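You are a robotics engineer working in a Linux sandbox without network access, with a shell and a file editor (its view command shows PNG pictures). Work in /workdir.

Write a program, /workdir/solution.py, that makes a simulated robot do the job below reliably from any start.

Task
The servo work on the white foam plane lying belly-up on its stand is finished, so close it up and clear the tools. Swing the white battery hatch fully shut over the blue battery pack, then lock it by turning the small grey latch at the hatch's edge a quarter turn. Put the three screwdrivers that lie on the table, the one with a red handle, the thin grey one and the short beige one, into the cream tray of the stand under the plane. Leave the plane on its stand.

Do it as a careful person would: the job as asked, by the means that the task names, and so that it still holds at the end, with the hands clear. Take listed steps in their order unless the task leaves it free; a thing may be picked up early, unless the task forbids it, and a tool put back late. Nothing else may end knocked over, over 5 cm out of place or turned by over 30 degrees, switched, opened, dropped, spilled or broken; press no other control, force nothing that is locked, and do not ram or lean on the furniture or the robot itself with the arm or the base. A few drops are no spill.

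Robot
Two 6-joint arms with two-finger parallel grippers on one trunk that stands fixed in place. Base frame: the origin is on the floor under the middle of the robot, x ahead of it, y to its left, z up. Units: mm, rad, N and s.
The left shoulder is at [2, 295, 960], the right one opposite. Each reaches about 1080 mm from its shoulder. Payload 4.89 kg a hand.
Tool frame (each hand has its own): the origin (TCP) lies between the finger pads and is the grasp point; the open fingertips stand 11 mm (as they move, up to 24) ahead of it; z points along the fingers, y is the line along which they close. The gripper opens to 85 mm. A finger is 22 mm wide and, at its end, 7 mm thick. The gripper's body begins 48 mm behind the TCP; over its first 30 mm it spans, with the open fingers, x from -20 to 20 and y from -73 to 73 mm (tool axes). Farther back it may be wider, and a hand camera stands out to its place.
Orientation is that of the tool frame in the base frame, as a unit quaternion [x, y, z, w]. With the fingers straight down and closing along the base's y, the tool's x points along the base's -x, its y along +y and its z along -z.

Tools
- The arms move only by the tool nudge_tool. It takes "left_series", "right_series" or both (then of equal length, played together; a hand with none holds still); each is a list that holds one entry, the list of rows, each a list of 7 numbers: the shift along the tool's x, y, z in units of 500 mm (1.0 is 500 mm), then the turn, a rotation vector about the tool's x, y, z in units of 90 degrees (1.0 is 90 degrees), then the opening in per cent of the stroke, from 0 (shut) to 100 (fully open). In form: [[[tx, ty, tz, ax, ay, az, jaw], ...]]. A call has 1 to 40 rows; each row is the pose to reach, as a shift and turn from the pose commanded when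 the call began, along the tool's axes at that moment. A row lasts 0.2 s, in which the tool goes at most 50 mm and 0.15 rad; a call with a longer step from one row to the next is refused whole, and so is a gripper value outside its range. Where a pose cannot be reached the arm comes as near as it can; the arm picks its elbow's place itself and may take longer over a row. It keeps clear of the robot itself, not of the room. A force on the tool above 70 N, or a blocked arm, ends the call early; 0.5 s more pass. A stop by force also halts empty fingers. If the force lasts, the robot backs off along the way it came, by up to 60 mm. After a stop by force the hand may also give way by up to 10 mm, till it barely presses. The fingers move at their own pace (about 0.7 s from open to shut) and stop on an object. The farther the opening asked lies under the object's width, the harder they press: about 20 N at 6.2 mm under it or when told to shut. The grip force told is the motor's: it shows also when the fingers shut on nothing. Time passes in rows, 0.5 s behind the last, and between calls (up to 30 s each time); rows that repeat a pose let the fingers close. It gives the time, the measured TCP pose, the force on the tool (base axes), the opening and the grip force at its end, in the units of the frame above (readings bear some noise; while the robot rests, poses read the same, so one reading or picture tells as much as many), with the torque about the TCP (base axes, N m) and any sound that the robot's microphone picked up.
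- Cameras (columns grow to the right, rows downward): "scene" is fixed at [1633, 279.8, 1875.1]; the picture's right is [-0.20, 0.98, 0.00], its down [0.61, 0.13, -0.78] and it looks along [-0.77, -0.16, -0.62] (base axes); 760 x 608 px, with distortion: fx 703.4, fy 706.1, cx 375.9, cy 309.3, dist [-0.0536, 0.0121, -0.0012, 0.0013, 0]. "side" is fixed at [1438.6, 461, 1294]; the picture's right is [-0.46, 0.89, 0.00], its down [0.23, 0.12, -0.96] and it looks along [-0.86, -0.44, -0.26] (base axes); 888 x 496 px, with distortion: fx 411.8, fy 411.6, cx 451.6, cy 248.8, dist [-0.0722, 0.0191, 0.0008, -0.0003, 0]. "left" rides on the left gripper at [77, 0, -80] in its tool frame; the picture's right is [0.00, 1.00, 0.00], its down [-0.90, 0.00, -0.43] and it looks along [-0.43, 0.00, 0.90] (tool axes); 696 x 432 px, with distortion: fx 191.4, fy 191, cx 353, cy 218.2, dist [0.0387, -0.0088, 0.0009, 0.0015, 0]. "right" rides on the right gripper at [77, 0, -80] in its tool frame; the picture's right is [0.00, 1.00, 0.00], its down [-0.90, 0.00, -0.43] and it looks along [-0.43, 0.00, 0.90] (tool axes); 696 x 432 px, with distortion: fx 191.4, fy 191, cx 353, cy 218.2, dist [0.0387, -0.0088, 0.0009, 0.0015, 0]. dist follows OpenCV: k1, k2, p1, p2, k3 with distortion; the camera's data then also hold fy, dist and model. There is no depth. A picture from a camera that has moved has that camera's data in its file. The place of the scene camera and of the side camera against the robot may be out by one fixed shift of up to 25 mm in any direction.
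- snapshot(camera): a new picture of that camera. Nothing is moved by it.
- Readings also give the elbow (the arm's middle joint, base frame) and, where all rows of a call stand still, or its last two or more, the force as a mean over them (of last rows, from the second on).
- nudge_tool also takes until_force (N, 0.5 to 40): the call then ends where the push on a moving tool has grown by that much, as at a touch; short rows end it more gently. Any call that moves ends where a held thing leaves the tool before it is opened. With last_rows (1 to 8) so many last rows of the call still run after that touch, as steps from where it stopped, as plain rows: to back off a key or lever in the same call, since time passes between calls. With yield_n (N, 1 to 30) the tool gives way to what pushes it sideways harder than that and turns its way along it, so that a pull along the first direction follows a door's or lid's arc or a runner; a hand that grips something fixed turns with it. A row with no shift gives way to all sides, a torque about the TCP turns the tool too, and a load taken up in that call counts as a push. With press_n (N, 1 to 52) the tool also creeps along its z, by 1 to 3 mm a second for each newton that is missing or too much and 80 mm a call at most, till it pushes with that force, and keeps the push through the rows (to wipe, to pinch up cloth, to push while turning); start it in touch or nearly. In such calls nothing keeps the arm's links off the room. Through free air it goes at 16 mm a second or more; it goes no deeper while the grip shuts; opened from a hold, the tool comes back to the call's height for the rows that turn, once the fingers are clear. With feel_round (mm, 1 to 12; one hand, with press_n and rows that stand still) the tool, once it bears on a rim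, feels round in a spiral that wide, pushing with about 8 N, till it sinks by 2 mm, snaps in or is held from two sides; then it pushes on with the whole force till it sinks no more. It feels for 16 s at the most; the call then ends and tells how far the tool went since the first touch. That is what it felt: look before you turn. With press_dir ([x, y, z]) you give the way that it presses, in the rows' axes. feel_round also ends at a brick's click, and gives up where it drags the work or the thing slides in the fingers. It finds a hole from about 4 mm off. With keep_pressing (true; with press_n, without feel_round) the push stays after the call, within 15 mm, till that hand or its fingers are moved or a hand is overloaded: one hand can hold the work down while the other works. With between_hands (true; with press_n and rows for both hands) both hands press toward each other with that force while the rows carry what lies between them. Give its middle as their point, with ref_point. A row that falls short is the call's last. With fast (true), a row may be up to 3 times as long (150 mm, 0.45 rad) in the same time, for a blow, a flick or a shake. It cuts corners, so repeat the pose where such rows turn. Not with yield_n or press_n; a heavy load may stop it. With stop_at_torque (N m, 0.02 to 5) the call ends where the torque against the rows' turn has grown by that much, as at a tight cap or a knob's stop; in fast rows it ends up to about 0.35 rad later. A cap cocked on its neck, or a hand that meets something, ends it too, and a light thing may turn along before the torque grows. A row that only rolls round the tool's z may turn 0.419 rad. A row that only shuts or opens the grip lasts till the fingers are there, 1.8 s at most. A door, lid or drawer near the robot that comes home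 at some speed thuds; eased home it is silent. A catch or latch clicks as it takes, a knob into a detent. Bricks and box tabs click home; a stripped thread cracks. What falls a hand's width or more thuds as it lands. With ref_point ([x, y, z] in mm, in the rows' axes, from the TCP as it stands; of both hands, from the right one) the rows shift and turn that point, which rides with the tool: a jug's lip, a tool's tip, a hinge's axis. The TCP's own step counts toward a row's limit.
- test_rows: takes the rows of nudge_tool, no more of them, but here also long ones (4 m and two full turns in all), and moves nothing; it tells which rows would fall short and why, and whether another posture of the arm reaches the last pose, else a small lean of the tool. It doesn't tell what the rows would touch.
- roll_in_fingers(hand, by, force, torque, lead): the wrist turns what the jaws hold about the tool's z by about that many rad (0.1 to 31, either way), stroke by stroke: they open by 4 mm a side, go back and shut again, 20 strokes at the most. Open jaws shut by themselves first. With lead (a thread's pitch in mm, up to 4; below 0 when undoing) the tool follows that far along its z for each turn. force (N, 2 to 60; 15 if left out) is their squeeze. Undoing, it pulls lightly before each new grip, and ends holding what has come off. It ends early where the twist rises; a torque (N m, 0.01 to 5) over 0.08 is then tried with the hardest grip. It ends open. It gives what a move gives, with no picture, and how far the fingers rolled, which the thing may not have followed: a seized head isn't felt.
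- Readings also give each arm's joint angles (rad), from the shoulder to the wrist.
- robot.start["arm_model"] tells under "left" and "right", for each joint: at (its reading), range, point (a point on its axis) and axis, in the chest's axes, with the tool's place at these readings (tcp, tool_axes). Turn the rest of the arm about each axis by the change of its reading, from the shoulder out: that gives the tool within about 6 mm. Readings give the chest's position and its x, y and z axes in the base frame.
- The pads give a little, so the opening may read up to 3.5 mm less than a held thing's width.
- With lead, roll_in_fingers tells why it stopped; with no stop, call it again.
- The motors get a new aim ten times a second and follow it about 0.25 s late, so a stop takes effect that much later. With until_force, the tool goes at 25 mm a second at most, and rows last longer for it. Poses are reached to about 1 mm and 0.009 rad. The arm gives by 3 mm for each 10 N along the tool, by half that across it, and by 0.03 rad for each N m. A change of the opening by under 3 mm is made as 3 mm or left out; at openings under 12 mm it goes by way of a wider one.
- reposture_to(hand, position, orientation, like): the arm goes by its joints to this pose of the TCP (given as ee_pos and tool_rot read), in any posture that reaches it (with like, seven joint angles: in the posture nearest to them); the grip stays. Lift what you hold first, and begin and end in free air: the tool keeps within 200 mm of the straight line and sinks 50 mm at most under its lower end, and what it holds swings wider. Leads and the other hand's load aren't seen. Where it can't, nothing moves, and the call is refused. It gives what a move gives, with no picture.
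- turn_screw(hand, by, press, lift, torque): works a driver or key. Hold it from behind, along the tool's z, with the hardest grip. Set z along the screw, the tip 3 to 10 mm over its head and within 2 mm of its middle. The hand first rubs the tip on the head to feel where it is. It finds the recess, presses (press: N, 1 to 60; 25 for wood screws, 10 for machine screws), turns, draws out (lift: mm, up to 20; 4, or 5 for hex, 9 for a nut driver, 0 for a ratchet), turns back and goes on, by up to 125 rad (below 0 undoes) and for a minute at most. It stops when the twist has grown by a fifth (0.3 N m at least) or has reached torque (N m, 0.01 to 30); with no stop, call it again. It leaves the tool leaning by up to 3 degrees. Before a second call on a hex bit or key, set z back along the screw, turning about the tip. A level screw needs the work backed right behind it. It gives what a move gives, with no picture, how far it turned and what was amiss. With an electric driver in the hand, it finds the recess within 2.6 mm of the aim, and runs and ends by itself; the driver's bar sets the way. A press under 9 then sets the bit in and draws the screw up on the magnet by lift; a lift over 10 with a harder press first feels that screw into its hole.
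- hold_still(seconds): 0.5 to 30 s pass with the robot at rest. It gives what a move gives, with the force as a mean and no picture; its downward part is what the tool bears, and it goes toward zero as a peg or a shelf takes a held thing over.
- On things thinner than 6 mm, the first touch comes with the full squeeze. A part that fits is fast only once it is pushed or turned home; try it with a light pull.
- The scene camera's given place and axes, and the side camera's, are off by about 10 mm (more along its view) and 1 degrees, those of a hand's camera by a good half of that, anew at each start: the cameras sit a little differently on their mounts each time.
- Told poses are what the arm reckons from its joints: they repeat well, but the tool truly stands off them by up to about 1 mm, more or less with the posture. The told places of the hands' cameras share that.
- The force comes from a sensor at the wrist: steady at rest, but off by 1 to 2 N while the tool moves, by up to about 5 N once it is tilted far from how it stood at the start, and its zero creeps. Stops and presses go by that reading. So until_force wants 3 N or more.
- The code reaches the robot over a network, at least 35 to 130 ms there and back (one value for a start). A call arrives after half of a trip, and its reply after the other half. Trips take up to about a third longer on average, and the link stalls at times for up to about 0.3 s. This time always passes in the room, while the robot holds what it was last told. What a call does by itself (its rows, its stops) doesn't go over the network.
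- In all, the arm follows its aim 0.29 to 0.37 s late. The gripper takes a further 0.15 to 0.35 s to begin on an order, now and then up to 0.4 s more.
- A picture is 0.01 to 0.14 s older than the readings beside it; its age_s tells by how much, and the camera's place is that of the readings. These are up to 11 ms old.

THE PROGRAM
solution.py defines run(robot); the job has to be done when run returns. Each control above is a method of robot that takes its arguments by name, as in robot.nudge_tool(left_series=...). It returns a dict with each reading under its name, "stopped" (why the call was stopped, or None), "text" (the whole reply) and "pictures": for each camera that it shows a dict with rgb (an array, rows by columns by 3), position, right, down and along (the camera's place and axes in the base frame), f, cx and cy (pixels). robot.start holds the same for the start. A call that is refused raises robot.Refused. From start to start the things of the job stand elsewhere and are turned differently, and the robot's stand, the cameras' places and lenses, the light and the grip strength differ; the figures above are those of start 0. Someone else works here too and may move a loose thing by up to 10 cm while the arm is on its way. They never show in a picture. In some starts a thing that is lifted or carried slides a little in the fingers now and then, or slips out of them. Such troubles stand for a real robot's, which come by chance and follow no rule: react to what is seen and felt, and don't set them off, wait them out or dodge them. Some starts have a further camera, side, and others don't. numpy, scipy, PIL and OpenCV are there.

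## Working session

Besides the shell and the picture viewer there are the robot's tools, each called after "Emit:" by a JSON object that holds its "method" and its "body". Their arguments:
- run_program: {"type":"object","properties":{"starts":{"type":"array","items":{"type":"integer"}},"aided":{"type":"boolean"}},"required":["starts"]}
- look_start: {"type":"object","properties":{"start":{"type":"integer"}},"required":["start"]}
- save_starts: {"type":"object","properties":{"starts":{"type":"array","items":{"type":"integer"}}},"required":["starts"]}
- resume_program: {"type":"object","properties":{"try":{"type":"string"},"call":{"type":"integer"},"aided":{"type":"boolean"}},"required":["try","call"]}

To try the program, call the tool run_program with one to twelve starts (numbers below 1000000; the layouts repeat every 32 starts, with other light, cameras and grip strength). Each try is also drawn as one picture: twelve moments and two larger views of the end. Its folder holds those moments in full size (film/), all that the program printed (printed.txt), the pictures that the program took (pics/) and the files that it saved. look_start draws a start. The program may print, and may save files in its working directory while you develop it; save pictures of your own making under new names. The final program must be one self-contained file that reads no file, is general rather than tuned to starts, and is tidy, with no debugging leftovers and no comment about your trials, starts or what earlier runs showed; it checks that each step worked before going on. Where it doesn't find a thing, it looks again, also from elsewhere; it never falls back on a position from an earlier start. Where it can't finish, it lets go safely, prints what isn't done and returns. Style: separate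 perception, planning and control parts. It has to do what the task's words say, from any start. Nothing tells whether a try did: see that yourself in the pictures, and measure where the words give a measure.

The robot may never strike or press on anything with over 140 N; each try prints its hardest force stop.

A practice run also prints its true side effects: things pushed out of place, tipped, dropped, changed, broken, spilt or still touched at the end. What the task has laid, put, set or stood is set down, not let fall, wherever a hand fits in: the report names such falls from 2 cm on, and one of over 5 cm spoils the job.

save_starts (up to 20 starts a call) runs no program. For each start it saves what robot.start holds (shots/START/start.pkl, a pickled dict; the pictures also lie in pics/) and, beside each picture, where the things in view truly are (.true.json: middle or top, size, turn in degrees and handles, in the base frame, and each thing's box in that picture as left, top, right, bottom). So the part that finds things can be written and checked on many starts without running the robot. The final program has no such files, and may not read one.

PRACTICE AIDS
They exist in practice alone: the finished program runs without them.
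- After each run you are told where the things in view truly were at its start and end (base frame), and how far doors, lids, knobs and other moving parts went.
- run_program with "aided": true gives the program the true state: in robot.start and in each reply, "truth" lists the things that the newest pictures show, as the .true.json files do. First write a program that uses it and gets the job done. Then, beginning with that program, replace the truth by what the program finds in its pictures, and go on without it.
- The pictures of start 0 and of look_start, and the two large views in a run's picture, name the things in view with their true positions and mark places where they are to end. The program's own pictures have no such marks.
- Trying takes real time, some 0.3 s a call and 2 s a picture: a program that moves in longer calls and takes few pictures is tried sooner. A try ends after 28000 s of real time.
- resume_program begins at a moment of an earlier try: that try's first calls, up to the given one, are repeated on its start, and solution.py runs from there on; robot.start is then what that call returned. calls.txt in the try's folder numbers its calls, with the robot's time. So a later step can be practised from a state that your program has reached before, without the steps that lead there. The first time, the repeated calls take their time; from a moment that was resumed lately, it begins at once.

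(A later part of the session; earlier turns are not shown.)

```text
truly, at the start (base frame, mm): battery hatch middle [721.0, -140.0, 1166.0], turned to 80.0 degrees (shut 0.0, open 165.0); hatch latch middle [650.0, -86.0, 1131.0], turned to 90.0 degrees (shut 0.0, open 90.0); flat screwdriver middle [780.0, 337.0, 770.0], turned 97.0 degrees; parts tray middle [741.0, -72.0, 797.0], turned 168.0 degrees; fine screwdriver middle [716.0, 232.0, 768.0], turned 135.0 degrees; pocket screwdriver middle [640.0, 166.0, 766.0], turned 135.0 degrees; elevator link adjuster middle [246.0, -55.0, 1092.0], turned to 360.0 degrees (shut 0.0, open 1080.0); right main wheel middle [646.0, 38.0, 1200.0], turned to -0.2 degrees (shut 0.0, open 360.0); elevator middle [209.0, -11.0, 1068.0], turned to 3.0 degrees (shut 0.0, open 30.0); rudder link adjuster middle [255.0, 10.0, 1033.0], turned to -360.0 degrees (shut 0.0, open 1080.0); rudder middle [181.0, -3.0, 976.0], turned to -3.0 degrees (shut 0.0, open 35.0); left main wheel middle [603.0, -210.0, 1194.0], turned to -0.2 degrees (shut 0.0, open 360.0); foam trainer plane middle [589.0, -76.0, 1037.0], turned 170.0 degrees
truly, at the end (base frame, mm): battery hatch middle [726.0, -100.0, 1121.0], turned to -0.0 degrees (shut 0.0, open 165.0); hatch latch middle [652.0, -90.0, 1131.0], turned to 0.4 degrees (shut 0.0, open 90.0); flat screwdriver middle [677.0, -1.0, 798.0], turned -101.0 degrees; parts tray middle [738.0, -70.0, 797.0], turned 169.0 degrees; fine screwdriver middle [727.0, -7.0, 797.0], turned -101.0 degrees; pocket screwdriver middle [710.0, 16.0, 795.0], turned -104.0 degrees; left main wheel middle [602.0, -211.0, 1193.0], turned to -0.0 degrees (shut 0.0, open 360.0); right main wheel middle [645.0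, 37.0, 1200.0], turned to -0.0 degrees (shut 0.0, open 360.0); elevator trim slider middle [942.0, 111.0, 815.0], slid to 0.0 (shut -9.0, open 9.0); foam trainer plane middle [588.0, -76.0, 1037.0], turned 170.0 degrees; elevator stick middle [960.0, 80.0, 831.0], turned to -0.0 degrees (shut 0.0, open 25.0); servo tester knob middle [890.0, 390.0, 785.0], turned to -120.0 degrees (shut -120.0, open 120.0); servo horn middle [849.0, 424.0, 788.0], turned to -45.0 degrees (shut 0.0, open 60.0); transmitter power switch middle [984.0, 124.0, 814.0], slid to 11.0 (shut 0.0, open 11.0); servo tester middle [884.0, 396.0, 773.0], turned 135.0 degrees; aileron gimbal middle [960.0, 80.0, 802.0], turned to 0.0 degrees (shut 0.0, open 25.0)
truly, parts that move: battery hatch turns from 0 (shut) to 165 (open) degrees: 80 at the start, -0 to 80 on the way, -0 at the end; hatch latch turns from 0 (shut) to 90 (open) degrees: 90 at the start, 0.4 to 90 on the way, 0.4 at the end; elevator link adjuster turns from 0 (shut) to 1080 (open) degrees: 360 at the start, 360 to 360 on the way, 360 at the end; right main wheel turns from 0 (shut) to 360 (open) degrees: -0.2 at the start, -0.2 to -0 on the way, -0 at the end; elevator turns from 0 (shut) to 30 (open) degrees: 3 at the start, 3 to 3.4 on the way, 3.4 at the end; rudder link adjuster turns from 0 (shut) to 1080 (open) degrees: -360 at the start, -360 to -360 on the way, -360 at the end; rudder turns from 0 (shut) to 35 (open) degrees: -3 at the start, -3 to -3 on the way, -3 at the end; left main wheel turns from 0 (shut) to 360 (open) degrees: -0.2 at the start, -0.2 to -0 on the way, -0 at the end
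The hatch is shut and locked, and the three screwdrivers lie in the tray.

start 5420: the program ran to its end; ended at 252 s after 109 calls; force stops 0; side effects: none; picture: runs/034_start5420/film.png
truly, at the start (base frame, mm): battery hatch middle [721.0, -140.0, 1166.0], turned to 80.0 degrees (shut 0.0, open 165.0); hatch latch middle [650.0, -86.0, 1131.0], turned to 90.0 degrees (shut 0.0, open 90.0); flat screwdriver middle [923.0, 283.0, 770.0], turned -130.0 degrees; parts tray middle [741.0, -72.0, 797.0], turned 168.0 degrees; fine screwdriver middle [716.0, 232.0, 768.0], turned 135.0 degrees; pocket screwdriver middle [640.0, 166.0, 766.0], turned 135.0 degrees; elevator link adjuster middle [246.0, -55.0, 1092.0], turned to 360.0 degrees (shut 0.0, open 1080.0); left main wheel middle [603.0, -210.0, 1194.0], turned to -0.2 degrees (shut 0.0, open 360.0); elevator middle [209.0, -11.0, 1068.0], turned to 3.0 degrees (shut 0.0, open 30.0); right main wheel middle [646.0, 38.0, 1200.0], turned to -0.2 degrees (shut 0.0, open 360.0); foam trainer plane middle [589.0, -76.0, 1037.0], turned 170.0 degrees; rudder middle [181.0, -3.0, 976.0], turned to -3.0 degrees (shut 0.0, open 35.0); battery strap middle [692.0, -115.0, 1086.0], its own corners [[696.0, -130.0, 1064.0], [680.0, -127.0, 1065.0], [688.0, -88.0, 1090.0], [704.0, -91.0, 1089.0]], 79% lying open; battery pack middle [694.0, -108.0, 1074.0], turned 170.0 degrees
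truly, at the end (base frame, mm): battery hatch middle [726.0, -100.0, 1121.0], turned to -0.0 degrees (shut 0.0, open 165.0); hatch latch middle [652.0, -90.0, 1131.0], turned to 0.6 degrees (shut 0.0, open 90.0); flat screwdriver middle [676.0, -2.0, 798.0], turned -102.0 degrees; parts tray middle [740.0, -71.0, 797.0], turned 169.0 degrees; fine screwdriver middle [726.0, -7.0, 797.0], turned -101.0 degrees; pocket screwdriver middle [714.0, 14.0, 795.0], turned -102.0 degrees; left main wheel middle [602.0, -211.0, 1193.0], turned to -0.0 degrees (shut 0.0, open 360.0); right main wheel middle [646.0, 38.0, 1200.0], turned to -0.0 degrees (shut 0.0, open 360.0); elevator trim slider middle [942.0, 111.0, 815.0], slid to 0.0 (shut -9.0, open 9.0); foam trainer plane middle [589.0, -76.0, 1037.0], turned 170.0 degrees; elevator stick middle [960.0, 80.0, 831.0], turned to -0.0 degrees (shut 0.0, open 25.0); servo tester knob middle [890.0, 390.0, 785.0], turned to -120.0 degrees (shut -120.0, open 120.0); servo horn middle [849.0, 424.0, 788.0], turned to -45.0 degrees (shut 0.0, open 60.0); transmitter power switch middle [984.0, 124.0, 814.0], slid to 11.0 (shut 0.0, open 11.0); servo tester middle [884.0, 396.0, 773.0], turned 135.0 degrees; aileron gimbal middle [960.0, 80.0, 802.0], turned to 0.0 degrees (shut 0.0, open 25.0)
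truly, parts that move: battery hatch turns from 0 (shut) to 165 (open) degrees: 80 at the start, -0 to 80 on the way, -0 at the end; hatch latch turns from 0 (shut) to 90 (open) degrees: 90 at the start, 0.6 to 90 on the way, 0.6 at the end; elevator link adjuster turns from 0 (shut) to 1080 (open) degrees: 360 at the start, 360 to 360 on the way, 360 at the end; left main wheel turns from 0 (shut) to 360 (open) degrees: -0.2 at the start, -0.2 to -0 on the way, -0 at the end; elevator turns from 0 (shut) to 30 (open) degrees: 3 at the start, 3 to 3.4 on the way, 3.4 at the end; right main wheel turns from 0 (shut) to 360 (open) degrees: -0.2 at the start, -0.2 to -0 on the way, -0 at the end; rudder turns from 0 (shut) to 35 (open) degrees: -3 at the start, -3 to -3 on the way, -3 at the end; nose wheel turns from 0 (shut) to 360 (open) degrees: -0.2 at the start, -0.2 to -0.1 on the way, -0.1 at the end
The hatch is shut and locked, and the three screwdrivers lie in the tray.

start 5519: the program ran to its end; ended at 289 s after 128 calls; force stops 0; side effects: none; picture: runs/034_start5519/film.png
truly, at the start (base frame, mm): battery hatch middle [721.0, -140.0, 1166.0], turned to 80.0 degrees (shut 0.0, open 165.0); hatch latch middle [650.0, -86.0, 1131.0], turned to 90.0 degrees (shut 0.0, open 90.0); flat screwdriver middle [779.0, 285.0, 770.0], turned -34.0 degrees; parts tray middle [741.0, -72.0, 797.0], turned 168.0 degrees; fine screwdriver middle [716.0, 232.0, 768.0], turned 135.0 degrees; pocket screwdriver middle [640.0, 166.0, 766.0], turned 135.0 degrees; elevator link adjuster middle [246.0, -55.0, 1092.0], turned to 360.0 degrees (shut 0.0, open 1080.0); elevator middle [209.0, -11.0, 1068.0], turned to 3.0 degrees (shut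 0.0, open 30.0); right main wheel middle [646.0, 38.0, 1200.0], turned to -0.2 degrees (shut 0.0, open 360.0); rudder middle [181.0, -3.0, 976.0], turned to -3.0 degrees (shut 0.0, open 35.0)
truly, at the end (base frame, mm): battery hatch middle [727.0, -100.0, 1121.0], turned to -0.0 degrees (shut 0.0, open 165.0); hatch latch middle [653.0, -90.0, 1131.0], turned to 0.4 degrees (shut 0.0, open 90.0); flat screwdriver middle [677.0, -2.0, 798.0], turned -101.0 degrees; parts tray middle [741.0, -72.0, 797.0], turned 168.0 degrees; fine screwdriver middle [732.0, -9.0, 797.0], turned -101.0 degrees; pocket screwdriver middle [708.0, 19.0, 795.0], turned -99.0 degrees; left main wheel middle [603.0, -210.0, 1193.0], turned to -0.1 degrees (shut 0.0, open 360.0); right main wheel middle [647.0, 38.0, 1200.0], turned to -0.1 degrees (shut 0.0, open 360.0); elevator trim slider middle [942.0, 111.0, 815.0], slid to 0.0 (shut -9.0, open 9.0); foam trainer plane middle [590.0, -76.0, 1037.0], turned 170.0 degrees; elevator stick middle [960.0, 80.0, 831.0], turned to -0.0 degrees (shut 0.0, open 25.0); battery pack middle [695.0, -108.0, 1074.0], turned 170.0 degrees; servo tester knob middle [890.0, 390.0, 785.0], turned to -120.0 degrees (shut -120.0, open 120.0); servo horn middle [849.0, 424.0, 788.0], turned to -45.0 degrees (shut 0.0, open 60.0); battery strap middle [692.0, -115.0, 1085.0], its own corners [[697.0, -130.0, 1064.0], [681.0, -127.0, 1065.0], [689.0, -88.0, 1090.0], [705.0, -91.0, 1089.0]], 79% lying open; transmitter power switch middle [984.0, 124.0, 814.0], slid to 11.0 (shut 0.0, open 11.0)
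truly, parts that move: battery hatch turns from 0 (shut) to 165 (open) degrees: 80 at the start, -0 to 80 on the way, -0 at the end; hatch latch turns from 0 (shut) to 90 (open) degrees: 90 at the start, 0.4 to 90 on the way, 0.4 at the end; elevator link adjuster turns from 0 (shut) to 1080 (open) degrees: 360 at the start, 360 to 360 on the way, 360 at the end; elevator turns from 0 (shut) to 30 (open) degrees: 3 at the start, 3 to 3.4 on the way, 3.4 at the end; right main wheel turns from 0 (shut) to 360 (open) degrees: -0.2 at the start, -0.2 to -0.1 on the way, -0.1 at the end; rudder turns from 0 (shut) to 35 (open) degrees: -3 at the start, -3 to -3 on the way, -3 at the end; left main wheel turns from 0 (shut) to 360 (open) degrees: -0.2 at the start, -0.2 to -0.1 on the way, -0.1 at the end; nose wheel turns from 0 (shut) to 360 (open) degrees: -0.2 at the start, -0.2 to -0.1 on the way, -0.1 at the end
The hatch is shut and locked, and the three screwdrivers lie in the tray.

start 5618: the program ran to its end; ended at 258 s after 110 calls; force stops 0; side effects: none; picture: runs/034_start5618/film.png
truly, at the start (base frame, mm): battery hatch middle [721.0, -140.0, 1166.0], turned to 80.0 degrees (shut 0.0, open 165.0); hatch latch middle [650.0, -86.0, 1131.0], turned to 90.0 degrees (shut 0.0, open 90.0); flat screwdriver middle [766.0, 304.0, 770.0], turned 125.0 degrees; parts tray middle [741.0, -72.0, 797.0], turned 168.0 degrees; fine screwdriver middle [716.0, 232.0, 768.0], turned 135.0 degrees; pocket screwdriver middle [640.0, 166.0, 766.0], turned 135.0 degrees; elevator link adjuster middle [246.0, -55.0, 1092.0], turned to 360.0 degrees (shut 0.0, open 1080.0); elevator middle [209.0, -11.0, 1068.0], turned to 3.0 degrees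 (shut 0.0, open 30.0); right main wheel middle [646.0, 38.0, 1200.0], turned to -0.2 degrees (shut 0.0, open 360.0); rudder middle [181.0, -3.0, 976.0], turned to -3.0 degrees (shut 0.0, open 35.0)
truly, at the end (base frame, mm): battery hatch middle [726.0, -101.0, 1121.0], turned to -0.0 degrees (shut 0.0, open 165.0); hatch latch middle [652.0, -90.0, 1131.0], turned to 0.6 degrees (shut 0.0, open 90.0); flat screwdriver middle [675.0, -1.0, 798.0], turned -103.0 degrees; parts tray middle [740.0, -71.0, 797.0], turned 169.0 degrees; fine screwdriver middle [729.0, -9.0, 797.0], turned -101.0 degrees; pocket screwdriver middle [711.0, 16.0, 795.0], turned -102.0 degrees; left main wheel middle [602.0, -211.0, 1193.0], turned to -0.1 degrees (shut 0.0, open 360.0); right main wheel middle [646.0, 37.0, 1200.0], turned to -0.0 degrees (shut 0.0, open 360.0); elevator trim slider middle [942.0, 111.0, 815.0], slid to 0.0 (shut -9.0, open 9.0); foam trainer plane middle [589.0, -76.0, 1037.0], turned 170.0 degrees; elevator stick middle [960.0, 80.0, 831.0], turned to -0.0 degrees (shut 0.0, open 25.0); servo tester knob middle [890.0, 390.0, 785.0], turned to -120.0 degrees (shut -120.0, open 120.0); servo horn middle [849.0, 424.0, 788.0], turned to -45.0 degrees (shut 0.0, open 60.0); transmitter power switch middle [984.0, 124.0, 814.0], slid to 11.0 (shut 0.0, open 11.0); battery strap middle [691.0, -115.0, 1085.0], its own corners [[696.0, -130.0, 1064.0], [680.0, -127.0, 1064.0], [688.0, -88.0, 1090.0], [704.0, -91.0, 1089.0]], 78% lying open; servo tester middle [884.0, 396.0, 773.0], turned 135.0 degrees
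truly, parts that move: battery hatch turns from 0 (shut) to 165 (open) degrees: 80 at the start, -0 to 80 on the way, -0 at the end; hatch latch turns from 0 (shut) to 90 (open) degrees: 90 at the start, 0.6 to 90 on the way, 0.6 at the end; elevator link adjuster turns from 0 (shut) to 1080 (open) degrees: 360 at the start, 360 to 360 on the way, 360 at the end; elevator turns from 0 (shut) to 30 (open) degrees: 3 at the start, 3 to 3.4 on the way, 3.4 at the end; right main wheel turns from 0 (shut) to 360 (open) degrees: -0.2 at the start, -0.2 to -0 on the way, -0 at the end; rudder turns from 0 (shut) to 35 (open) degrees: -3 at the start, -3 to -3 on the way, -3 at the end; left main wheel turns from 0 (shut) to 360 (open) degrees: -0.2 at the start, -0.2 to -0.1 on the way, -0.1 at the end; nose wheel turns from 0 (shut) to 360 (open) degrees: -0.2 at the start, -0.2 to -0.1 on the way, -0.1 at the end
The hatch is shut and locked, and the three screwdrivers lie in the tray.

start 5717: the program ran to its end; ended at 257 s after 110 calls; force stops 0; side effects: none; picture: runs/034_start5717/film.png
truly, at the start (base frame, mm): battery hatch middle [721.0, -140.0, 1166.0], turned to 80.0 degrees (shut 0.0, open 165.0); hatch latch middle [650.0, -86.0, 1131.0], turned to 90.0 degrees (shut 0.0, open 90.0); flat screwdriver middle [737.0, 335.0, 770.0], turned -34.0 degrees; parts tray middle [741.0, -72.0, 797.0], turned 168.0 degrees; fine screwdriver middle [716.0, 232.0, 768.0], turned 135.0 degrees; pocket screwdriver middle [640.0, 166.0, 766.0], turned 135.0 degrees; left main wheel middle [603.0, -210.0, 1194.0], turned to -0.2 degrees (shut 0.0, open 360.0); elevator link adjuster middle [246.0, -55.0, 1092.0], turned to 360.0 degrees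 (shut 0.0, open 1080.0); right main wheel middle [646.0, 38.0, 1200.0], turned to -0.2 degrees (shut 0.0, open 360.0); elevator middle [209.0, -11.0, 1068.0], turned to 3.0 degrees (shut 0.0, open 30.0); rudder link adjuster middle [255.0, 10.0, 1033.0], turned to -360.0 degrees (shut 0.0, open 1080.0); rudder middle [181.0, -3.0, 976.0], turned to -3.0 degrees (shut 0.0, open 35.0); foam trainer plane middle [589.0, -76.0, 1037.0], turned 170.0 degrees; battery strap middle [692.0, -115.0, 1086.0], its own corners [[696.0, -130.0, 1064.0], [680.0, -127.0, 1065.0], [688.0, -88.0, 1090.0], [704.0, -91.0, 1089.0]], 79% lying open
truly, at the end (base frame, mm): battery hatch middle [726.0, -100.0, 1121.0], turned to -0.0 degrees (shut 0.0, open 165.0); hatch latch middle [653.0, -90.0, 1131.0], turned to 0.7 degrees (shut 0.0, open 90.0); flat screwdriver middle [680.0, -2.0, 798.0], turned -101.0 degrees; parts tray middle [740.0, -70.0, 797.0], turned 169.0 degrees; fine screwdriver middle [729.0, -7.0, 797.0], turned -101.0 degrees; pocket screwdriver middle [712.0, 19.0, 795.0], turned -98.0 degrees; left main wheel middle [603.0, -210.0, 1193.0], turned to -0.1 degrees (shut 0.0, open 360.0); right main wheel middle [646.0, 38.0, 1200.0], turned to -0.0 degrees (shut 0.0, open 360.0); elevator trim slider middle [942.0, 111.0, 815.0], slid to 0.0 (shut -9.0, open 9.0); foam trainer plane middle [589.0, -76.0, 1037.0], turned 170.0 degrees; elevator stick middle [960.0, 80.0, 831.0], turned to -0.0 degrees (shut 0.0, open 25.0); servo tester knob middle [890.0, 390.0, 785.0], turned to -120.0 degrees (shut -120.0, open 120.0); servo horn middle [849.0, 424.0, 788.0], turned to -45.0 degrees (shut 0.0, open 60.0); transmitter power switch middle [984.0, 124.0, 814.0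], slid to 11.0 (shut 0.0, open 11.0); servo tester middle [884.0, 396.0, 773.0], turned 135.0 degrees; aileron gimbal middle [960.0, 80.0, 802.0], turned to 0.0 degrees (shut 0.0, open 25.0)
truly, parts that move: battery hatch turns from 0 (shut) to 165 (open) degrees: 80 at the start, -0 to 80 on the way, -0 at the end; hatch latch turns from 0 (shut) to 90 (open) degrees: 90 at the start, 0.6 to 90 on the way, 0.7 at the end; left main wheel turns from 0 (shut) to 360 (open) degrees: -0.2 at the start, -0.2 to -0.1 on the way, -0.1 at the end; elevator link adjuster turns from 0 (shut) to 1080 (open) degrees: 360 at the start, 360 to 360 on the way, 360 at the end; right main wheel turns from 0 (shut) to 360 (open) degrees: -0.2 at the start, -0.2 to -0 on the way, -0 at the end; elevator turns from 0 (shut) to 30 (open) degrees: 3 at the start, 3 to 3.4 on the way, 3.4 at the end; rudder link adjuster turns from 0 (shut) to 1080 (open) degrees: -360 at the start, -360 to -360 on the way, -360 at the end; rudder turns from 0 (shut) to 35 (open) degrees: -3 at the start, -3 to -3 on the way, -3 at the end
The hatch is shut and locked, and the three screwdrivers lie in the tray.

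start 5816: the program ran to its end; ended at 241 s after 109 calls; force stops 0; side effects: none; picture: runs/034_start5816/film.png
truly, at the start (base frame, mm): battery hatch middle [721.0, -140.0, 1166.0], turned to 80.0 degrees (shut 0.0, open 165.0); hatch latch middle [650.0, -86.0, 1131.0], turned to 90.0 degrees (shut 0.0, open 90.0); flat screwdriver middle [842.0, 321.0, 770.0], turned -49.0 degrees; parts tray middle [741.0, -72.0, 797.0], turned 168.0 degrees; fine screwdriver middle [716.0, 232.0, 768.0], turned 135.0 degrees; pocket screwdriver middle [640.0, 166.0, 766.0], turned 135.0 degrees; elevator link adjuster middle [246.0, -55.0, 1092.0], turned to 360.0 degrees (shut 0.0, open 1080.0); left main wheel middle [603.0, -210.0, 1194.0], turned to -0.2 degrees (shut 0.0, open 360.0); elevator middle [209.0, -11.0, 1068.0], turned to 3.0 degrees (shut 0.0, open 30.0); right main wheel middle [646.0, 38.0, 1200.0], turned to -0.2 degrees (shut 0.0, open 360.0); foam trainer plane middle [589.0, -76.0, 1037.0], turned 170.0 degrees; rudder middle [181.0, -3.0, 976.0], turned to -3.0 degrees (shut 0.0, open 35.0); battery strap middle [692.0, -115.0, 1086.0], its own corners [[696.0, -130.0, 1064.0], [680.0, -127.0, 1065.0], [688.0, -88.0, 1090.0], [704.0, -91.0, 1089.0]], 79% lying open; battery pack middle [694.0, -108.0, 1074.0], turned 170.0 degrees
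truly, at the end (base frame, mm): battery hatch middle [726.0, -101.0, 1121.0], turned to -0.0 degrees (shut 0.0, open 165.0); hatch latch middle [652.0, -90.0, 1131.0], turned to 0.2 degrees (shut 0.0, open 90.0); flat screwdriver middle [678.0, -1.0, 798.0], turned -101.0 degrees; parts tray middle [739.0, -71.0, 797.0], turned 169.0 degrees; fine screwdriver middle [727.0, -7.0, 797.0], turned -101.0 degrees; pocket screwdriver middle [708.0, 15.0, 795.0], turned -104.0 degrees; left main wheel middle [602.0, -211.0, 1193.0], turned to -0.1 degrees (shut 0.0, open 360.0); right main wheel middle [645.0, 37.0, 1200.0], turned to -0.1 degrees (shut 0.0, open 360.0); elevator trim slider middle [942.0, 111.0, 815.0], slid to 0.0 (shut -9.0, open 9.0); foam trainer plane middle [588.0, -76.0, 1037.0], turned 170.0 degrees; elevator stick middle [960.0, 80.0, 831.0], turned to -0.0 degrees (shut 0.0, open 25.0); battery pack middle [694.0, -108.0, 1074.0], turned 170.0 degrees; servo tester knob middle [890.0, 390.0, 785.0], turned to -120.0 degrees (shut -120.0, open 120.0); servo horn middle [849.0, 424.0, 788.0], turned to -45.0 degrees (shut 0.0, open 60.0); transmitter power switch middle [984.0, 124.0, 814.0], slid to 11.0 (shut 0.0, open 11.0); battery strap middle [691.0, -115.0, 1085.0], its own corners [[696.0, -130.0, 1064.0], [680.0, -127.0, 1064.0], [688.0, -88.0, 1090.0], [704.0, -91.0, 1089.0]], 78% lying open
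truly, parts that move: battery hatch turns from 0 (shut) to 165 (open) degrees: 80 at the start, -0 to 80 on the way, -0 at the end; hatch latch turns from 0 (shut) to 90 (open) degrees: 90 at the start, 0.2 to 90 on the way, 0.2 at the end; elevator link adjuster turns from 0 (shut) to 1080 (open) degrees: 360 at the start, 360 to 360 on the way, 360 at the end; left main wheel turns from 0 (shut) to 360 (open) degrees: -0.2 at the start, -0.2 to -0.1 on the way, -0.1 at the end; elevator turns from 0 (shut) to 30 (open) degrees: 3 at the start, 3 to 3.4 on the way, 3.4 at the end; right main wheel turns from 0 (shut) to 360 (open) degrees: -0.2 at the start, -0.2 to -0.1 on the way, -0.1 at the end; rudder turns from 0 (shut) to 35 (open) degrees: -3 at the start, -3 to -3 on the way, -3 at the end; nose wheel turns from 0 (shut) to 360 (open) degrees: -0.2 at the start, -0.2 to -0.1 on the way, -0.1 at the end
The hatch is shut and locked, and the three screwdrivers lie in the tray.

start 5915: the program ran to its end; ended at 256 s after 110 calls; force stops 0; side effects: none; picture: runs/034_start5915/film.png
truly, at the start (base frame, mm): battery hatch middle [721.0, -140.0, 1166.0], turned to 80.0 degrees (shut 0.0, open 165.0); hatch latch middle [650.0, -86.0, 1131.0], turned to 90.0 degrees (shut 0.0, open 90.0); flat screwdriver middle [768.0, 349.0, 770.0], turned 79.0 degrees; parts tray middle [741.0, -72.0, 797.0], turned 168.0 degrees; fine screwdriver middle [716.0, 232.0, 768.0], turned 135.0 degrees; pocket screwdriver middle [640.0, 166.0, 766.0], turned 135.0 degrees; elevator link adjuster middle [246.0, -55.0, 1092.0], turned to 360.0 degrees (shut 0.0, open 1080.0); left main wheel middle [603.0, -210.0, 1194.0], turned to -0.2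 degrees (shut 0.0, open 360.0); right main wheel middle [646.0, 38.0, 1200.0], turned to -0.2 degrees (shut 0.0, open 360.0); elevator middle [209.0, -11.0, 1068.0], turned to 3.0 degrees (shut 0.0, open 30.0); rudder link adjuster middle [255.0, 10.0, 1033.0], turned to -360.0 degrees (shut 0.0, open 1080.0); foam trainer plane middle [589.0, -76.0, 1037.0], turned 170.0 degrees; rudder middle [181.0, -3.0, 976.0], turned to -3.0 degrees (shut 0.0, open 35.0); battery strap middle [692.0, -115.0, 1086.0], its own corners [[696.0, -130.0, 1064.0], [680.0, -127.0, 1065.0], [688.0, -88.0, 1090.0], [704.0, -91.0, 1089.0]], 79% lying open; battery pack middle [694.0, -108.0, 1074.0], turned 170.0 degrees
truly, at the end (base frame, mm): battery hatch middle [726.0, -100.0, 1121.0], turned to -0.0 degrees (shut 0.0, open 165.0); hatch latch middle [652.0, -90.0, 1131.0], turned to 0.3 degrees (shut 0.0, open 90.0); flat screwdriver middle [680.0, -2.0, 798.0], turned -101.0 degrees; parts tray middle [740.0, -71.0, 797.0], turned 169.0 degrees; fine screwdriver middle [730.0, -8.0, 797.0], turned -101.0 degrees; pocket screwdriver middle [713.0, 16.0, 795.0], turned -102.0 degrees; left main wheel middle [603.0, -211.0, 1193.0], turned to -0.1 degrees (shut 0.0, open 360.0); right main wheel middle [646.0, 38.0, 1200.0], turned to -0.1 degrees (shut 0.0, open 360.0); elevator trim slider middle [942.0, 111.0, 815.0], slid to 0.0 (shut -9.0, open 9.0); foam trainer plane middle [589.0, -76.0, 1037.0], turned 170.0 degrees; elevator stick middle [960.0, 80.0, 831.0], turned to -0.0 degrees (shut 0.0, open 25.0); servo tester knob middle [890.0, 390.0, 785.0], turned to -120.0 degrees (shut -120.0, open 120.0); servo horn middle [849.0, 424.0, 788.0], turned to -45.0 degrees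 (shut 0.0, open 60.0); transmitter power switch middle [984.0, 124.0, 814.0], slid to 11.0 (shut 0.0, open 11.0); servo tester middle [884.0, 396.0, 773.0], turned 135.0 degrees; aileron gimbal middle [960.0, 80.0, 802.0], turned to 0.0 degrees (shut 0.0, open 25.0)
truly, parts that move: battery hatch turns from 0 (shut) to 165 (open) degrees: 80 at the start, -0 to 80 on the way, -0 at the end; hatch latch turns from 0 (shut) to 90 (open) degrees: 90 at the start, 0.3 to 90 on the way, 0.3 at the end; elevator link adjuster turns from 0 (shut) to 1080 (open) degrees: 360 at the start, 360 to 360 on the way, 360 at the end; left main wheel turns from 0 (shut) to 360 (open) degrees: -0.2 at the start, -0.2 to -0.1 on the way, -0.1 at the end; right main wheel turns from 0 (shut) to 360 (open) degrees: -0.2 at the start, -0.2 to -0.1 on the way, -0.1 at the end; elevator turns from 0 (shut) to 30 (open) degrees: 3 at the start, 3 to 3.4 on the way, 3.4 at the end; rudder link adjuster turns from 0 (shut) to 1080 (open) degrees: -360 at the start, -360 to -360 on the way, -360 at the end; rudder turns from 0 (shut) to 35 (open) degrees: -3 at the start, -3 to -3 on the way, -3 at the end
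The hatch is shut and locked, and the three screwdrivers lie in the tray.

start 6014: the program ran to its end; ended at 250 s after 108 calls; force stops 0; side effects: none; picture: runs/034_start6014/film.png
truly, at the start (base frame, mm): battery hatch middle [686.0, -105.0, 1166.0], turned to 80.0 degrees (shut 0.0, open 165.0); hatch latch middle [615.0, -51.0, 1131.0], turned to 90.0 degrees (shut 0.0, open 90.0); flat screwdriver middle [814.0, 339.0, 770.0], turned -13.0 degrees; parts tray middle [705.0, -36.0, 797.0], turned 168.0 degrees; fine screwdriver middle [681.0, 267.0, 768.0], turned 135.0 degrees; pocket screwdriver middle [605.0, 202.0, 766.0], turned 135.0 degrees; left main wheel middle [567.0, -175.0, 1194.0], turned to -0.2 degrees (shut 0.0, open 360.0); elevator link adjuster middle [211.0, -20.0, 1092.0], turned to 360.0 degrees (shut 0.0, open 1080.0); right main wheel middle [611.0, 73.0, 1200.0], turned to -0.2 degrees (shut 0.0, open 360.0); elevator middle [173.0, 25.0, 1068.0], turned to 3.0 degrees (shut 0.0, open 30.0); rudder link adjuster middle [219.0, 45.0, 1033.0], turned to -360.0 degrees (shut 0.0, open 1080.0); foam trainer plane middle [554.0, -41.0, 1037.0], turned 170.0 degrees; battery strap middle [656.0, -80.0, 1086.0], its own corners [[661.0, -94.0, 1064.0], [645.0, -92.0, 1065.0], [653.0, -53.0, 1090.0], [669.0, -56.0, 1089.0]], 79% lying open; hook-and-loop tab middle [663.0, -44.0, 1087.0], turned 170.0 degrees; battery pack middle [659.0, -72.0, 1074.0], turned 170.0 degrees
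truly, at the end (base frame, mm): battery hatch middle [691.0, -65.0, 1121.0], turned to -0.0 degrees (shut 0.0, open 165.0); hatch latch middle [617.0, -54.0, 1131.0], turned to 0.8 degrees (shut 0.0, open 90.0); flat screwdriver middle [649.0, 33.0, 798.0], turned -100.0 degrees; parts tray middle [706.0, -36.0, 797.0], turned 168.0 degrees; fine screwdriver middle [697.0, 26.0, 797.0], turned -102.0 degrees; pocket screwdriver middle [678.0, 53.0, 795.0], turned -103.0 degrees; left main wheel middle [568.0, -175.0, 1193.0], turned to -0.1 degrees (shut 0.0, open 360.0); right main wheel middle [611.0, 73.0, 1200.0], turned to -0.1 degrees (shut 0.0, open 360.0); elevator trim slider middle [907.0, 146.0, 815.0], slid to 0.0 (shut -9.0, open 9.0); foam trainer plane middle [554.0, -41.0, 1037.0], turned 170.0 degrees; elevator stick middle [925.0, 115.0, 831.0], turned to -0.0 degrees (shut 0.0, open 25.0); servo tester knob middle [855.0, 425.0, 785.0], turned to -120.0 degrees (shut -120.0, open 120.0); servo horn middle [813.0, 459.0, 788.0], turned to -45.0 degrees (shut 0.0, open 60.0); transmitter power switch middle [949.0, 159.0, 814.0], slid to 11.0 (shut 0.0, open 11.0); servo tester middle [849.0, 431.0, 773.0], turned 135.0 degrees; aileron gimbal middle [925.0, 115.0, 802.0], turned to 0.0 degrees (shut 0.0, open 25.0)
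truly, parts that move: battery hatch turns from 0 (shut) to 165 (open) degrees: 80 at the start, -0 to 80 on the way, -0 at the end; hatch latch turns from 0 (shut) to 90 (open) degrees: 90 at the start, 0.8 to 90 on the way, 0.8 at the end; left main wheel turns from 0 (shut) to 360 (open) degrees: -0.2 at the start, -0.2 to -0.1 on the way, -0.1 at the end; elevator link adjuster turns from 0 (shut) to 1080 (open) degrees: 360 at the start, 360 to 360 on the way, 360 at the end; right main wheel turns from 0 (shut) to 360 (open) degrees: -0.2 at the start, -0.2 to -0.1 on the way, -0.1 at the end; elevator turns from 0 (shut) to 30 (open) degrees: 3 at the start, 3 to 3.4 on the way, 3.4 at the end; rudder link adjuster turns from 0 (shut) to 1080 (open) degrees: -360 at the start, -360 to -360 on the way, -360 at the end; nose wheel turns from 0 (shut) to 360 (open) degrees: -0.2 at the start, -0.2 to -0.1 on the way, -0.1 at the end
The hatch is shut and locked, and the three screwdrivers lie in the tray.

start 5057: the program ran to its end; ended at 238 s after 110 calls; force stops 0; side effects: none; picture: runs/034_start5057/film.png
truly, at the start (base frame, mm): battery hatch middle [721.0, -140.0, 1166.0], turned to 80.0 degrees (shut 0.0, open 165.0); hatch latch middle [650.0, -86.0, 1131.0], turned to 90.0 degrees (shut 0.0, open 90.0); flat screwdriver middle [776.0, 322.0, 770.0], turned -54.0 degrees; parts tray middle [741.0, -72.0, 797.0], turned 168.0 degrees; fine screwdriver middle [716.0, 232.0, 768.0], turned 135.0 degrees; pocket screwdriver middle [640.0, 166.0, 766.0], turned 135.0 degrees; left main wheel middle [603.0, -210.0, 1194.0], turned to -0.2 degrees (shut 0.0, open 360.0); elevator link adjuster middle [246.0, -55.0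, 1092.0], turned to 360.0 degrees (shut 0.0, open 1080.0); elevator middle [209.0, -11.0, 1068.0], turned to 3.0 degrees (shut 0.0, open 30.0); right main wheel middle [646.0, 38.0, 1200.0], turned to -0.2 degrees (shut 0.0, open 360.0); rudder link adjuster middle [255.0, 10.0, 1033.0], turned to -360.0 degrees (shut 0.0, open 1080.0); foam trainer plane middle [589.0, -76.0, 1037.0], turned 170.0 degrees; battery strap middle [692.0, -115.0, 1086.0], its own corners [[696.0, -130.0, 1064.0], [680.0, -127.0, 1065.0], [688.0, -88.0, 1090.0], [704.0, -91.0, 1089.0]], 79% lying open; hook-and-loop tab middle [698.0, -79.0, 1087.0], turned 170.0 degrees; battery pack middle [694.0, -108.0, 1074.0], turned 170.0 degrees; rudder middle [181.0, -3.0, 976.0], turned to -3.0 degrees (shut 0.0, open 35.0)
truly, at the end (base frame, mm): battery hatch middle [727.0, -101.0, 1121.0], turned to -0.0 degrees (shut 0.0, open 165.0); hatch latch middle [653.0, -90.0, 1131.0], turned to 0.5 degrees (shut 0.0, open 90.0); flat screwdriver middle [677.0, -1.0, 798.0], turned -102.0 degrees; parts tray middle [740.0, -71.0, 797.0], turned 169.0 degrees; fine screwdriver middle [723.0, -7.0, 797.0], turned -102.0 degrees; pocket screwdriver middle [709.0, 15.0, 795.0], turned -103.0 degrees; left main wheel middle [603.0, -211.0, 1193.0], turned to -0.1 degrees (shut 0.0, open 360.0); right main wheel middle [646.0, 37.0, 1200.0], turned to -0.1 degrees (shut 0.0, open 360.0); elevator trim slider middle [942.0, 111.0, 815.0], slid to 0.0 (shut -9.0, open 9.0); foam trainer plane middle [590.0, -76.0, 1037.0], turned 170.0 degrees; elevator stick middle [960.0, 80.0, 831.0], turned to -0.0 degrees (shut 0.0, open 25.0); servo tester knob middle [890.0, 390.0, 785.0], turned to -120.0 degrees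 (shut -120.0, open 120.0); servo horn middle [849.0, 424.0, 788.0], turned to -45.0 degrees (shut 0.0, open 60.0); transmitter power switch middle [984.0, 124.0, 814.0], slid to 11.0 (shut 0.0, open 11.0); battery lead middle [768.0, -120.0, 1089.0]; servo tester middle [884.0, 396.0, 773.0], turned 135.0 degrees
truly, parts that move: battery hatch turns from 0 (shut) to 165 (open) degrees: 80 at the start, -0 to 80 on the way, -0 at the end; hatch latch turns from 0 (shut) to 90 (open) degrees: 90 at the start, 0.5 to 90 on the way, 0.5 at the end; left main wheel turns from 0 (shut) to 360 (open) degrees: -0.2 at the start, -0.2 to -0.1 on the way, -0.1 at the end; elevator link adjuster turns from 0 (shut) to 1080 (open) degrees: 360 at the start, 360 to 360 on the way, 360 at the end; elevator turns from 0 (shut) to 30 (open) degrees: 3 at the start, 3 to 3.4 on the way, 3.4 at the end; right main wheel turns from 0 (shut) to 360 (open) degrees: -0.2 at the start, -0.2 to -0.1 on the way, -0.1 at the end; rudder link adjuster turns from 0 (shut) to 1080 (open) degrees: -360 at the start, -360 to -360 on the way, -360 at the end; rudder turns from 0 (shut) to 35 (open) degrees: -3 at the start, -3 to -3 on the way, -3 at the end
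The hatch is shut and locked, and the three screwdrivers lie in the tray.
```

```bash
cd /workdir && cat dev/repick.py | head -40; echo ------; cat dev/repick2.py | head -40; echo -----; ls runs/034_start5024; sed -n 1,200p runs/034_start5024/calls.txt | cut -c1-150 | sed -n 35,130p
```

```text
exec(open('/workdir/dev/tuck2.py').read().split("def one(")[0])
ims=[]
for d in sys.argv[1:]:
    V,m,T=left_views(d); ks=list(V); G=groups(V,m,T)
    a=find_screwdrivers(LANES,[V[k] for k,w in G[0]],T); b=find_screwdrivers(LANES,[V[k] for k,w in G[1]],T)
    h=find_screwdriver(BEIGE,[V[ks[4]]],T,WHOLE_TABLE)
    print(d,'first',where(T,a.get(BEIGE)),'hover',where(T,h),'second',where(T,b.get(BEIGE)))
    last=[k for k in ks if which(V[k],m,T)=='I0'][-1]
    ims.append(np.hstack([ortho(V[k],T,(-220,120),(-40,340),z,1.0) for k,z in ((ks[3],-48),(ks[5],-48),(last,-18))]))
cv2.imwrite('out/repick.png',np.vstack(ims))
------
exec(open('/workdir/dev/tuck2.py').read().split("def one(")[0])
ims=[]
for d in sys.argv[1:]:
    V,m,T=left_views(d); ks=list(V); G=groups(V,m,T)
    a=find_screwdrivers(LANES,[V[k] for k,w in G[0]],T); b=find_screwdrivers(LANES,[V[k] for k,w in G[1]],T)
    kh=max(k for k in ks if k<G[1][0][0] and which(V[k],m,T)=='H')
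    print(d,'hover pic',kh,'next survey pic',G[1][0][0])
    for t in b: print('    ',t.name,where(T,a.get(t)),'->',where(T,b[t]))
    last=[k for k in ks if which(V[k],m,T)=='I0'][-1]
    ims.append(np.hstack([ortho(V[k],T,(-260,120),(0,400),z,1.4) for k,z in ((G[0][0][0],-48),(kh,-48),(G[1][-1][0],-48),(last,-18))]))
cv2.imwrite('out/repick.png',np.vstack(ims))
-----
calls.txt
film
film.png
pics
printed.txt
solution.py
35 74.9 s nudge_tool
36 75.0 s snapshot
37 76.5 s nudge_tool
38 79.1 s nudge_tool
39 82.1 s nudge_tool
40 85.9 s nudge_tool
41 86.0 s snapshot
42 89.4 s nudge_tool
43 89.5 s snapshot
44 91.7 s nudge_tool
45 91.8 s snapshot
46 94.0 s nudge_tool
47 94.0 s snapshot
48 107.9 s nudge_tool
49 107.9 s snapshot
50 111.2 s nudge_tool
51 112.7 s nudge_tool
52 117.5 s nudge_tool
53 118.7 s nudge_tool
54 120.8 s nudge_tool
55 122.3 s nudge_tool
56 123.9 s nudge_tool
57 125.4 s nudge_tool
58 128.0 s nudge_tool
59 128.1 s snapshot
60 130.3 s nudge_tool
61 130.3 s snapshot
62 132.6 s nudge_tool
63 132.7 s snapshot
64 136.1 s nudge_tool
65 136.2 s snapshot
66 145.1 s nudge_tool
67 145.2 s snapshot
68 148.0 s nudge_tool
69 149.5 s nudge_tool
70 150.7 s nudge_tool
71 155.6 s nudge_tool
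72 156.7 s nudge_tool
73 158.8 s nudge_tool
74 161.0 s nudge_tool
75 166.6 s nudge_tool
76 168.9 s nudge_tool
77 170.1 s nudge_tool
78 175.3 s nudge_tool
79 177.2 s nudge_tool
80 178.9 s nudge_tool
81 180.9 s nudge_tool
82 186.7 s nudge_tool
83 186.7 s snapshot
84 196.6 s nudge_tool
85 196.7 s snapshot
86 199.4 s nudge_tool
87 200.9 s nudge_tool
88 202.1 s nudge_tool
89 207.0 s nudge_tool
90 208.2 s nudge_tool
91 210.5 s nudge_tool
92 212.7 s nudge_tool
93 220.1 s nudge_tool
94 222.6 s nudge_tool
95 223.7 s nudge_tool
96 228.8 s nudge_tool
97 231.0 s nudge_tool
98 232.7 s nudge_tool
99 234.7 s nudge_tool
100 236.4 s nudge_tool
101 236.5 s snapshot
102 246.4 s nudge_tool
103 246.5 s snapshot
104 249.3 s nudge_tool
105 250.8 s nudge_tool
106 252.0 s nudge_tool
107 256.9 s nudge_tool
108 258.0 s nudge_tool
109 260.2 s nudge_tool
110 262.4 s nudge_tool
111 270.5 s nudge_tool
112 273.1 s nudge_tool
113 274.2 s nudge_tool
114 279.5 s nudge_tool
115 281.6 s nudge_tool
116 283.4 s nudge_tool
117 285.3 s nudge_tool
118 287.1 s nudge_tool
119 287.2 s snapshot
120 289.0 s nudge_tool
121 289.0 s snapshot
122 291.3 s nudge_tool
123 291.3 s snapshot
124 293.5 s nudge_tool
125 293.6 s snapshot
126 297.0 s nudge_tool
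127 297.1 s snapshot
```

View /workdir/runs/034_start5024/film.png

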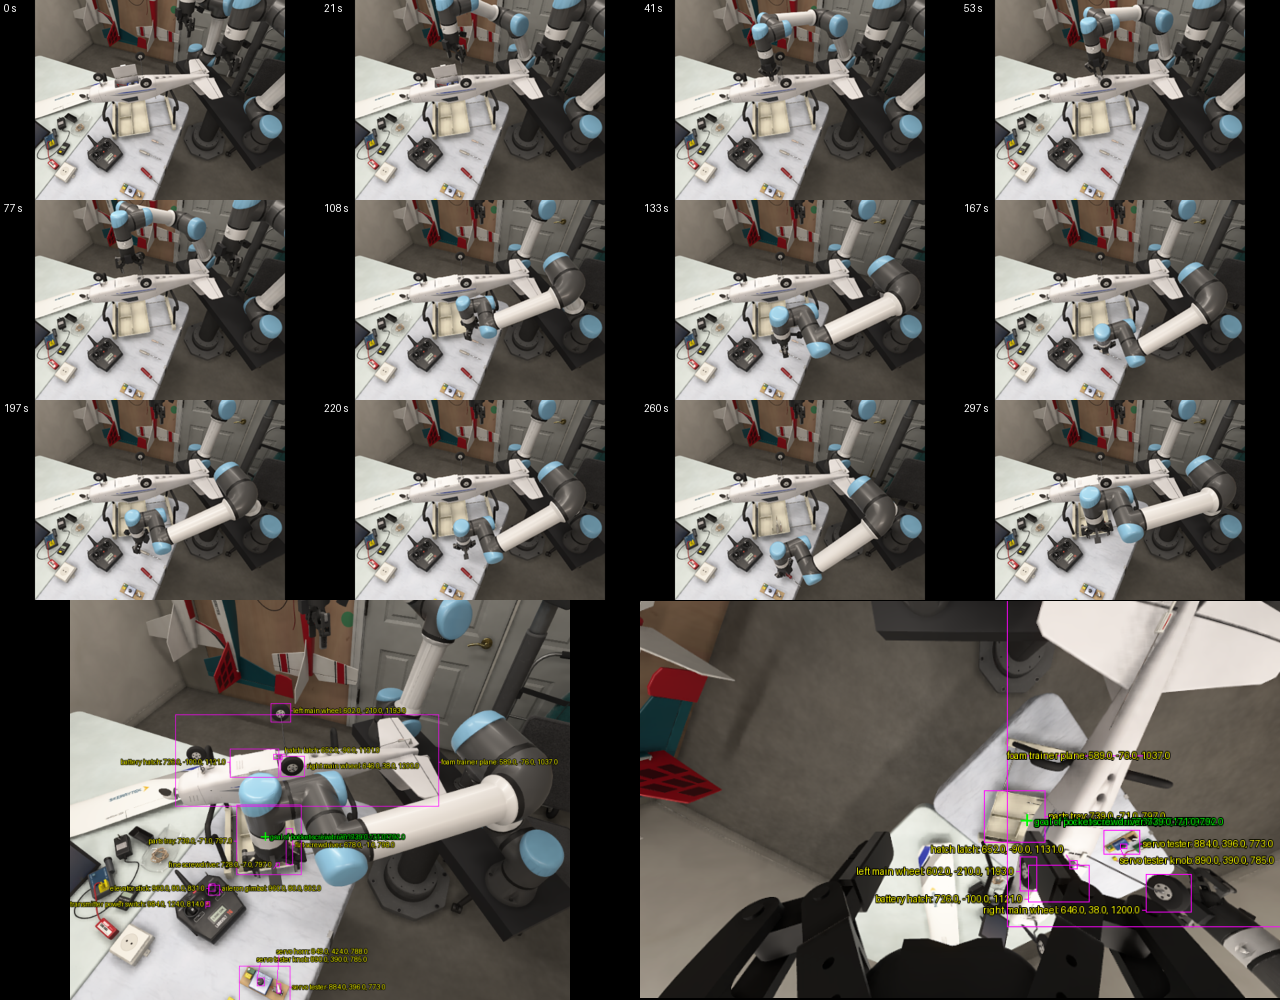

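```bash
cd /workdir && timeout 550 python3 dev/repick2.py runs/034_start5024 runs/034_start5321 runs/034_start5519 2>&1 | tail -20
```

```text
runs/034_start5024 hover pic 63 next survey pic 75
     red screwdriver [-44. 396. -44.] slope 0 yaw 118 -> [-44. 396. -44.] slope 0 yaw 118
     thin grey screwdriver [-48. 267. -46.] slope 0 yaw 136 -> [-48. 267. -46.] slope 0 yaw 136
     short beige screwdriver [-125.  199.  -48.] slope 0 yaw 136 -> [-126.  199.  -48.] slope 0 yaw 136
runs/034_start5321 hover pic 110 next survey pic 120
     red screwdriver [-30. 371. -44.] slope 0 yaw 98 -> [-43. 279. -44.] slope 0 yaw 98
runs/034_start5519 hover pic 107 next survey pic 119
     red screwdriver [-70. 372. -44.] slope 0 yaw -34 -> [-83. 366. -44.] slope 0 yaw -39
```

View /workdir/out/repick.png

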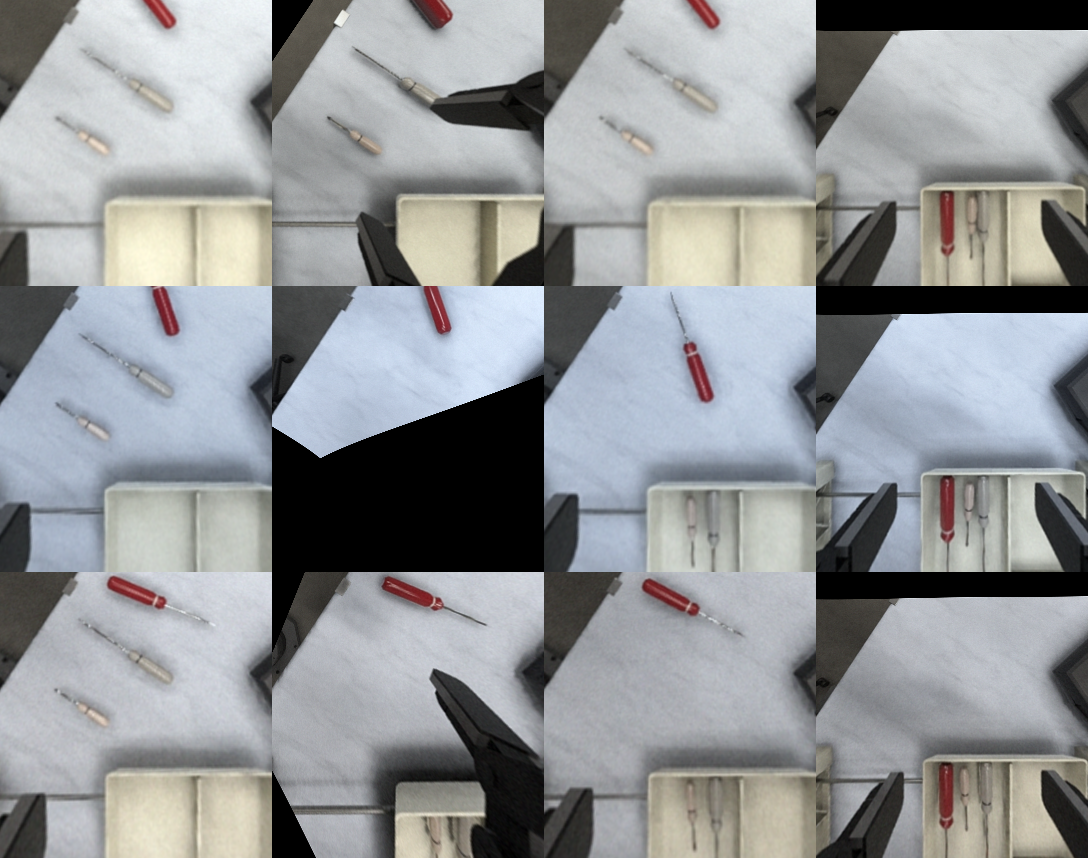

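```bash
cd /workdir && cat dev/tuck2.py | head -40; ls runs/034_start5024/pics | grep left.png | tr '\n' ' '; echo; ls runs/034_start5519/pics | grep left.png | tr '\n' ' '; echo; sed -n 84,128p runs/034_start5519/calls.txt | tr '\n' ';'
```

```text
exec(open('/workdir/dev/cache.py').read().split("def _one")[0])
np.set_printoptions(precision=2)
import io,contextlib
def where(T,f): return 'None' if f is None else '%s slope %.0f yaw %.0f'%((np.linalg.inv(T)@f)[:3,3].round(),np.degrees(np.arcsin(f[2,0])),heading(f))
def groups(V,m,T):
    out=[];cur=[]
    for k,v in V.items():
        w=which(v,m,T)
        if w[0] in 'SF':
            if cur and (cur[-1][1][0]!=w[0] or w in [c[1] for c in cur]): out.append(cur); cur=[]
            cur.append((k,w))
        elif cur: out.append(cur); cur=[]
    if cur: out.append(cur)
    return [g for g in out if len(g)>=3]
def one(d):
    V,m,T=left_views(d); s=io.StringIO()
    with contextlib.redirect_stdout(s):
        print('##',d)
        for g in groups(V,m,T):
            vs=[V[k] for k,w in g]
            for t in LANES:
                f=find_screwdriver(t,vs,T,WHOLE_TABLE)
                if f is None:
                    l=find_screwdriver(t,vs,T,BY_THE_TRAY,True); u=find_tucked(t,vs,T,UNDER_THE_TRAY)
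                    if l is not None or u is not None: print('  ',g[0],t.name,'LEAN',where(T,l),'TUCK',where(T,u))
    return s.getvalue()
if __name__=='__main__':
    from multiprocessing import Pool
    ds=sorted(sum([glob.glob(a) for a in sys.argv[1:]],[]))
    with Pool(2) as p:
        for r in p.imap(one,ds): print(r,flush=True)
000_left.png 053_left.png 056_left.png 058_left.png 060_left.png 063_left.png 075_left.png 077_left.png 080_left.png 082_left.png 085_left.png 105_left.png 108_left.png 127_left.png 130_left.png 148_left.png 151_left.png 153_left.png 155_left.png 157_left.png 
000_left.png 054_left.png 057_left.png 059_left.png 061_left.png 064_left.png 083_left.png 086_left.png 104_left.png 107_left.png 119_left.png 122_left.png 124_left.png 126_left.png 129_left.png 147_left.png 149_left.png 151_left.png 154_left.png 156_left.png 
84 207.1 s nudge_tool;85 207.2 s snapshot;86 210.0 s nudge_tool;87 211.5 s nudge_tool;88 212.6 s nudge_tool;89 217.6 s nudge_tool;90 218.7 s nudge_tool;91 221.0 s nudge_tool;92 223.3 s nudge_tool;93 224.4 s nudge_tool;94 225.9 s nudge_tool;95 228.8 s nudge_tool;96 228.9 s snapshot;97 231.0 s nudge_tool;98 231.1 s snapshot;99 233.2 s nudge_tool;100 233.3 s snapshot;101 236.7 s nudge_tool;102 236.8 s snapshot;103 243.3 s nudge_tool;104 243.4 s snapshot;105 246.4 s nudge_tool;106 247.9 s nudge_tool;107 249.0 s nudge_tool;108 253.9 s nudge_tool;109 255.0 s nudge_tool;110 257.3 s nudge_tool;111 259.4 s nudge_tool;112 263.1 s nudge_tool;113 265.6 s nudge_tool;114 266.7 s nudge_tool;115 271.1 s nudge_tool;116 273.2 s nudge_tool;117 274.9 s nudge_tool;118 276.8 s nudge_tool;119 279.1 s nudge_tool;120 279.2 s snapshot;121 280.8 s nudge_tool;122 280.9 s snapshot;123 283.1 s nudge_tool;124 283.2 s snapshot;125 285.4 s nudge_tool;126 285.4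 s snapshot;127 288.8 s nudge_tool;128 288.9 s snapshot;
```

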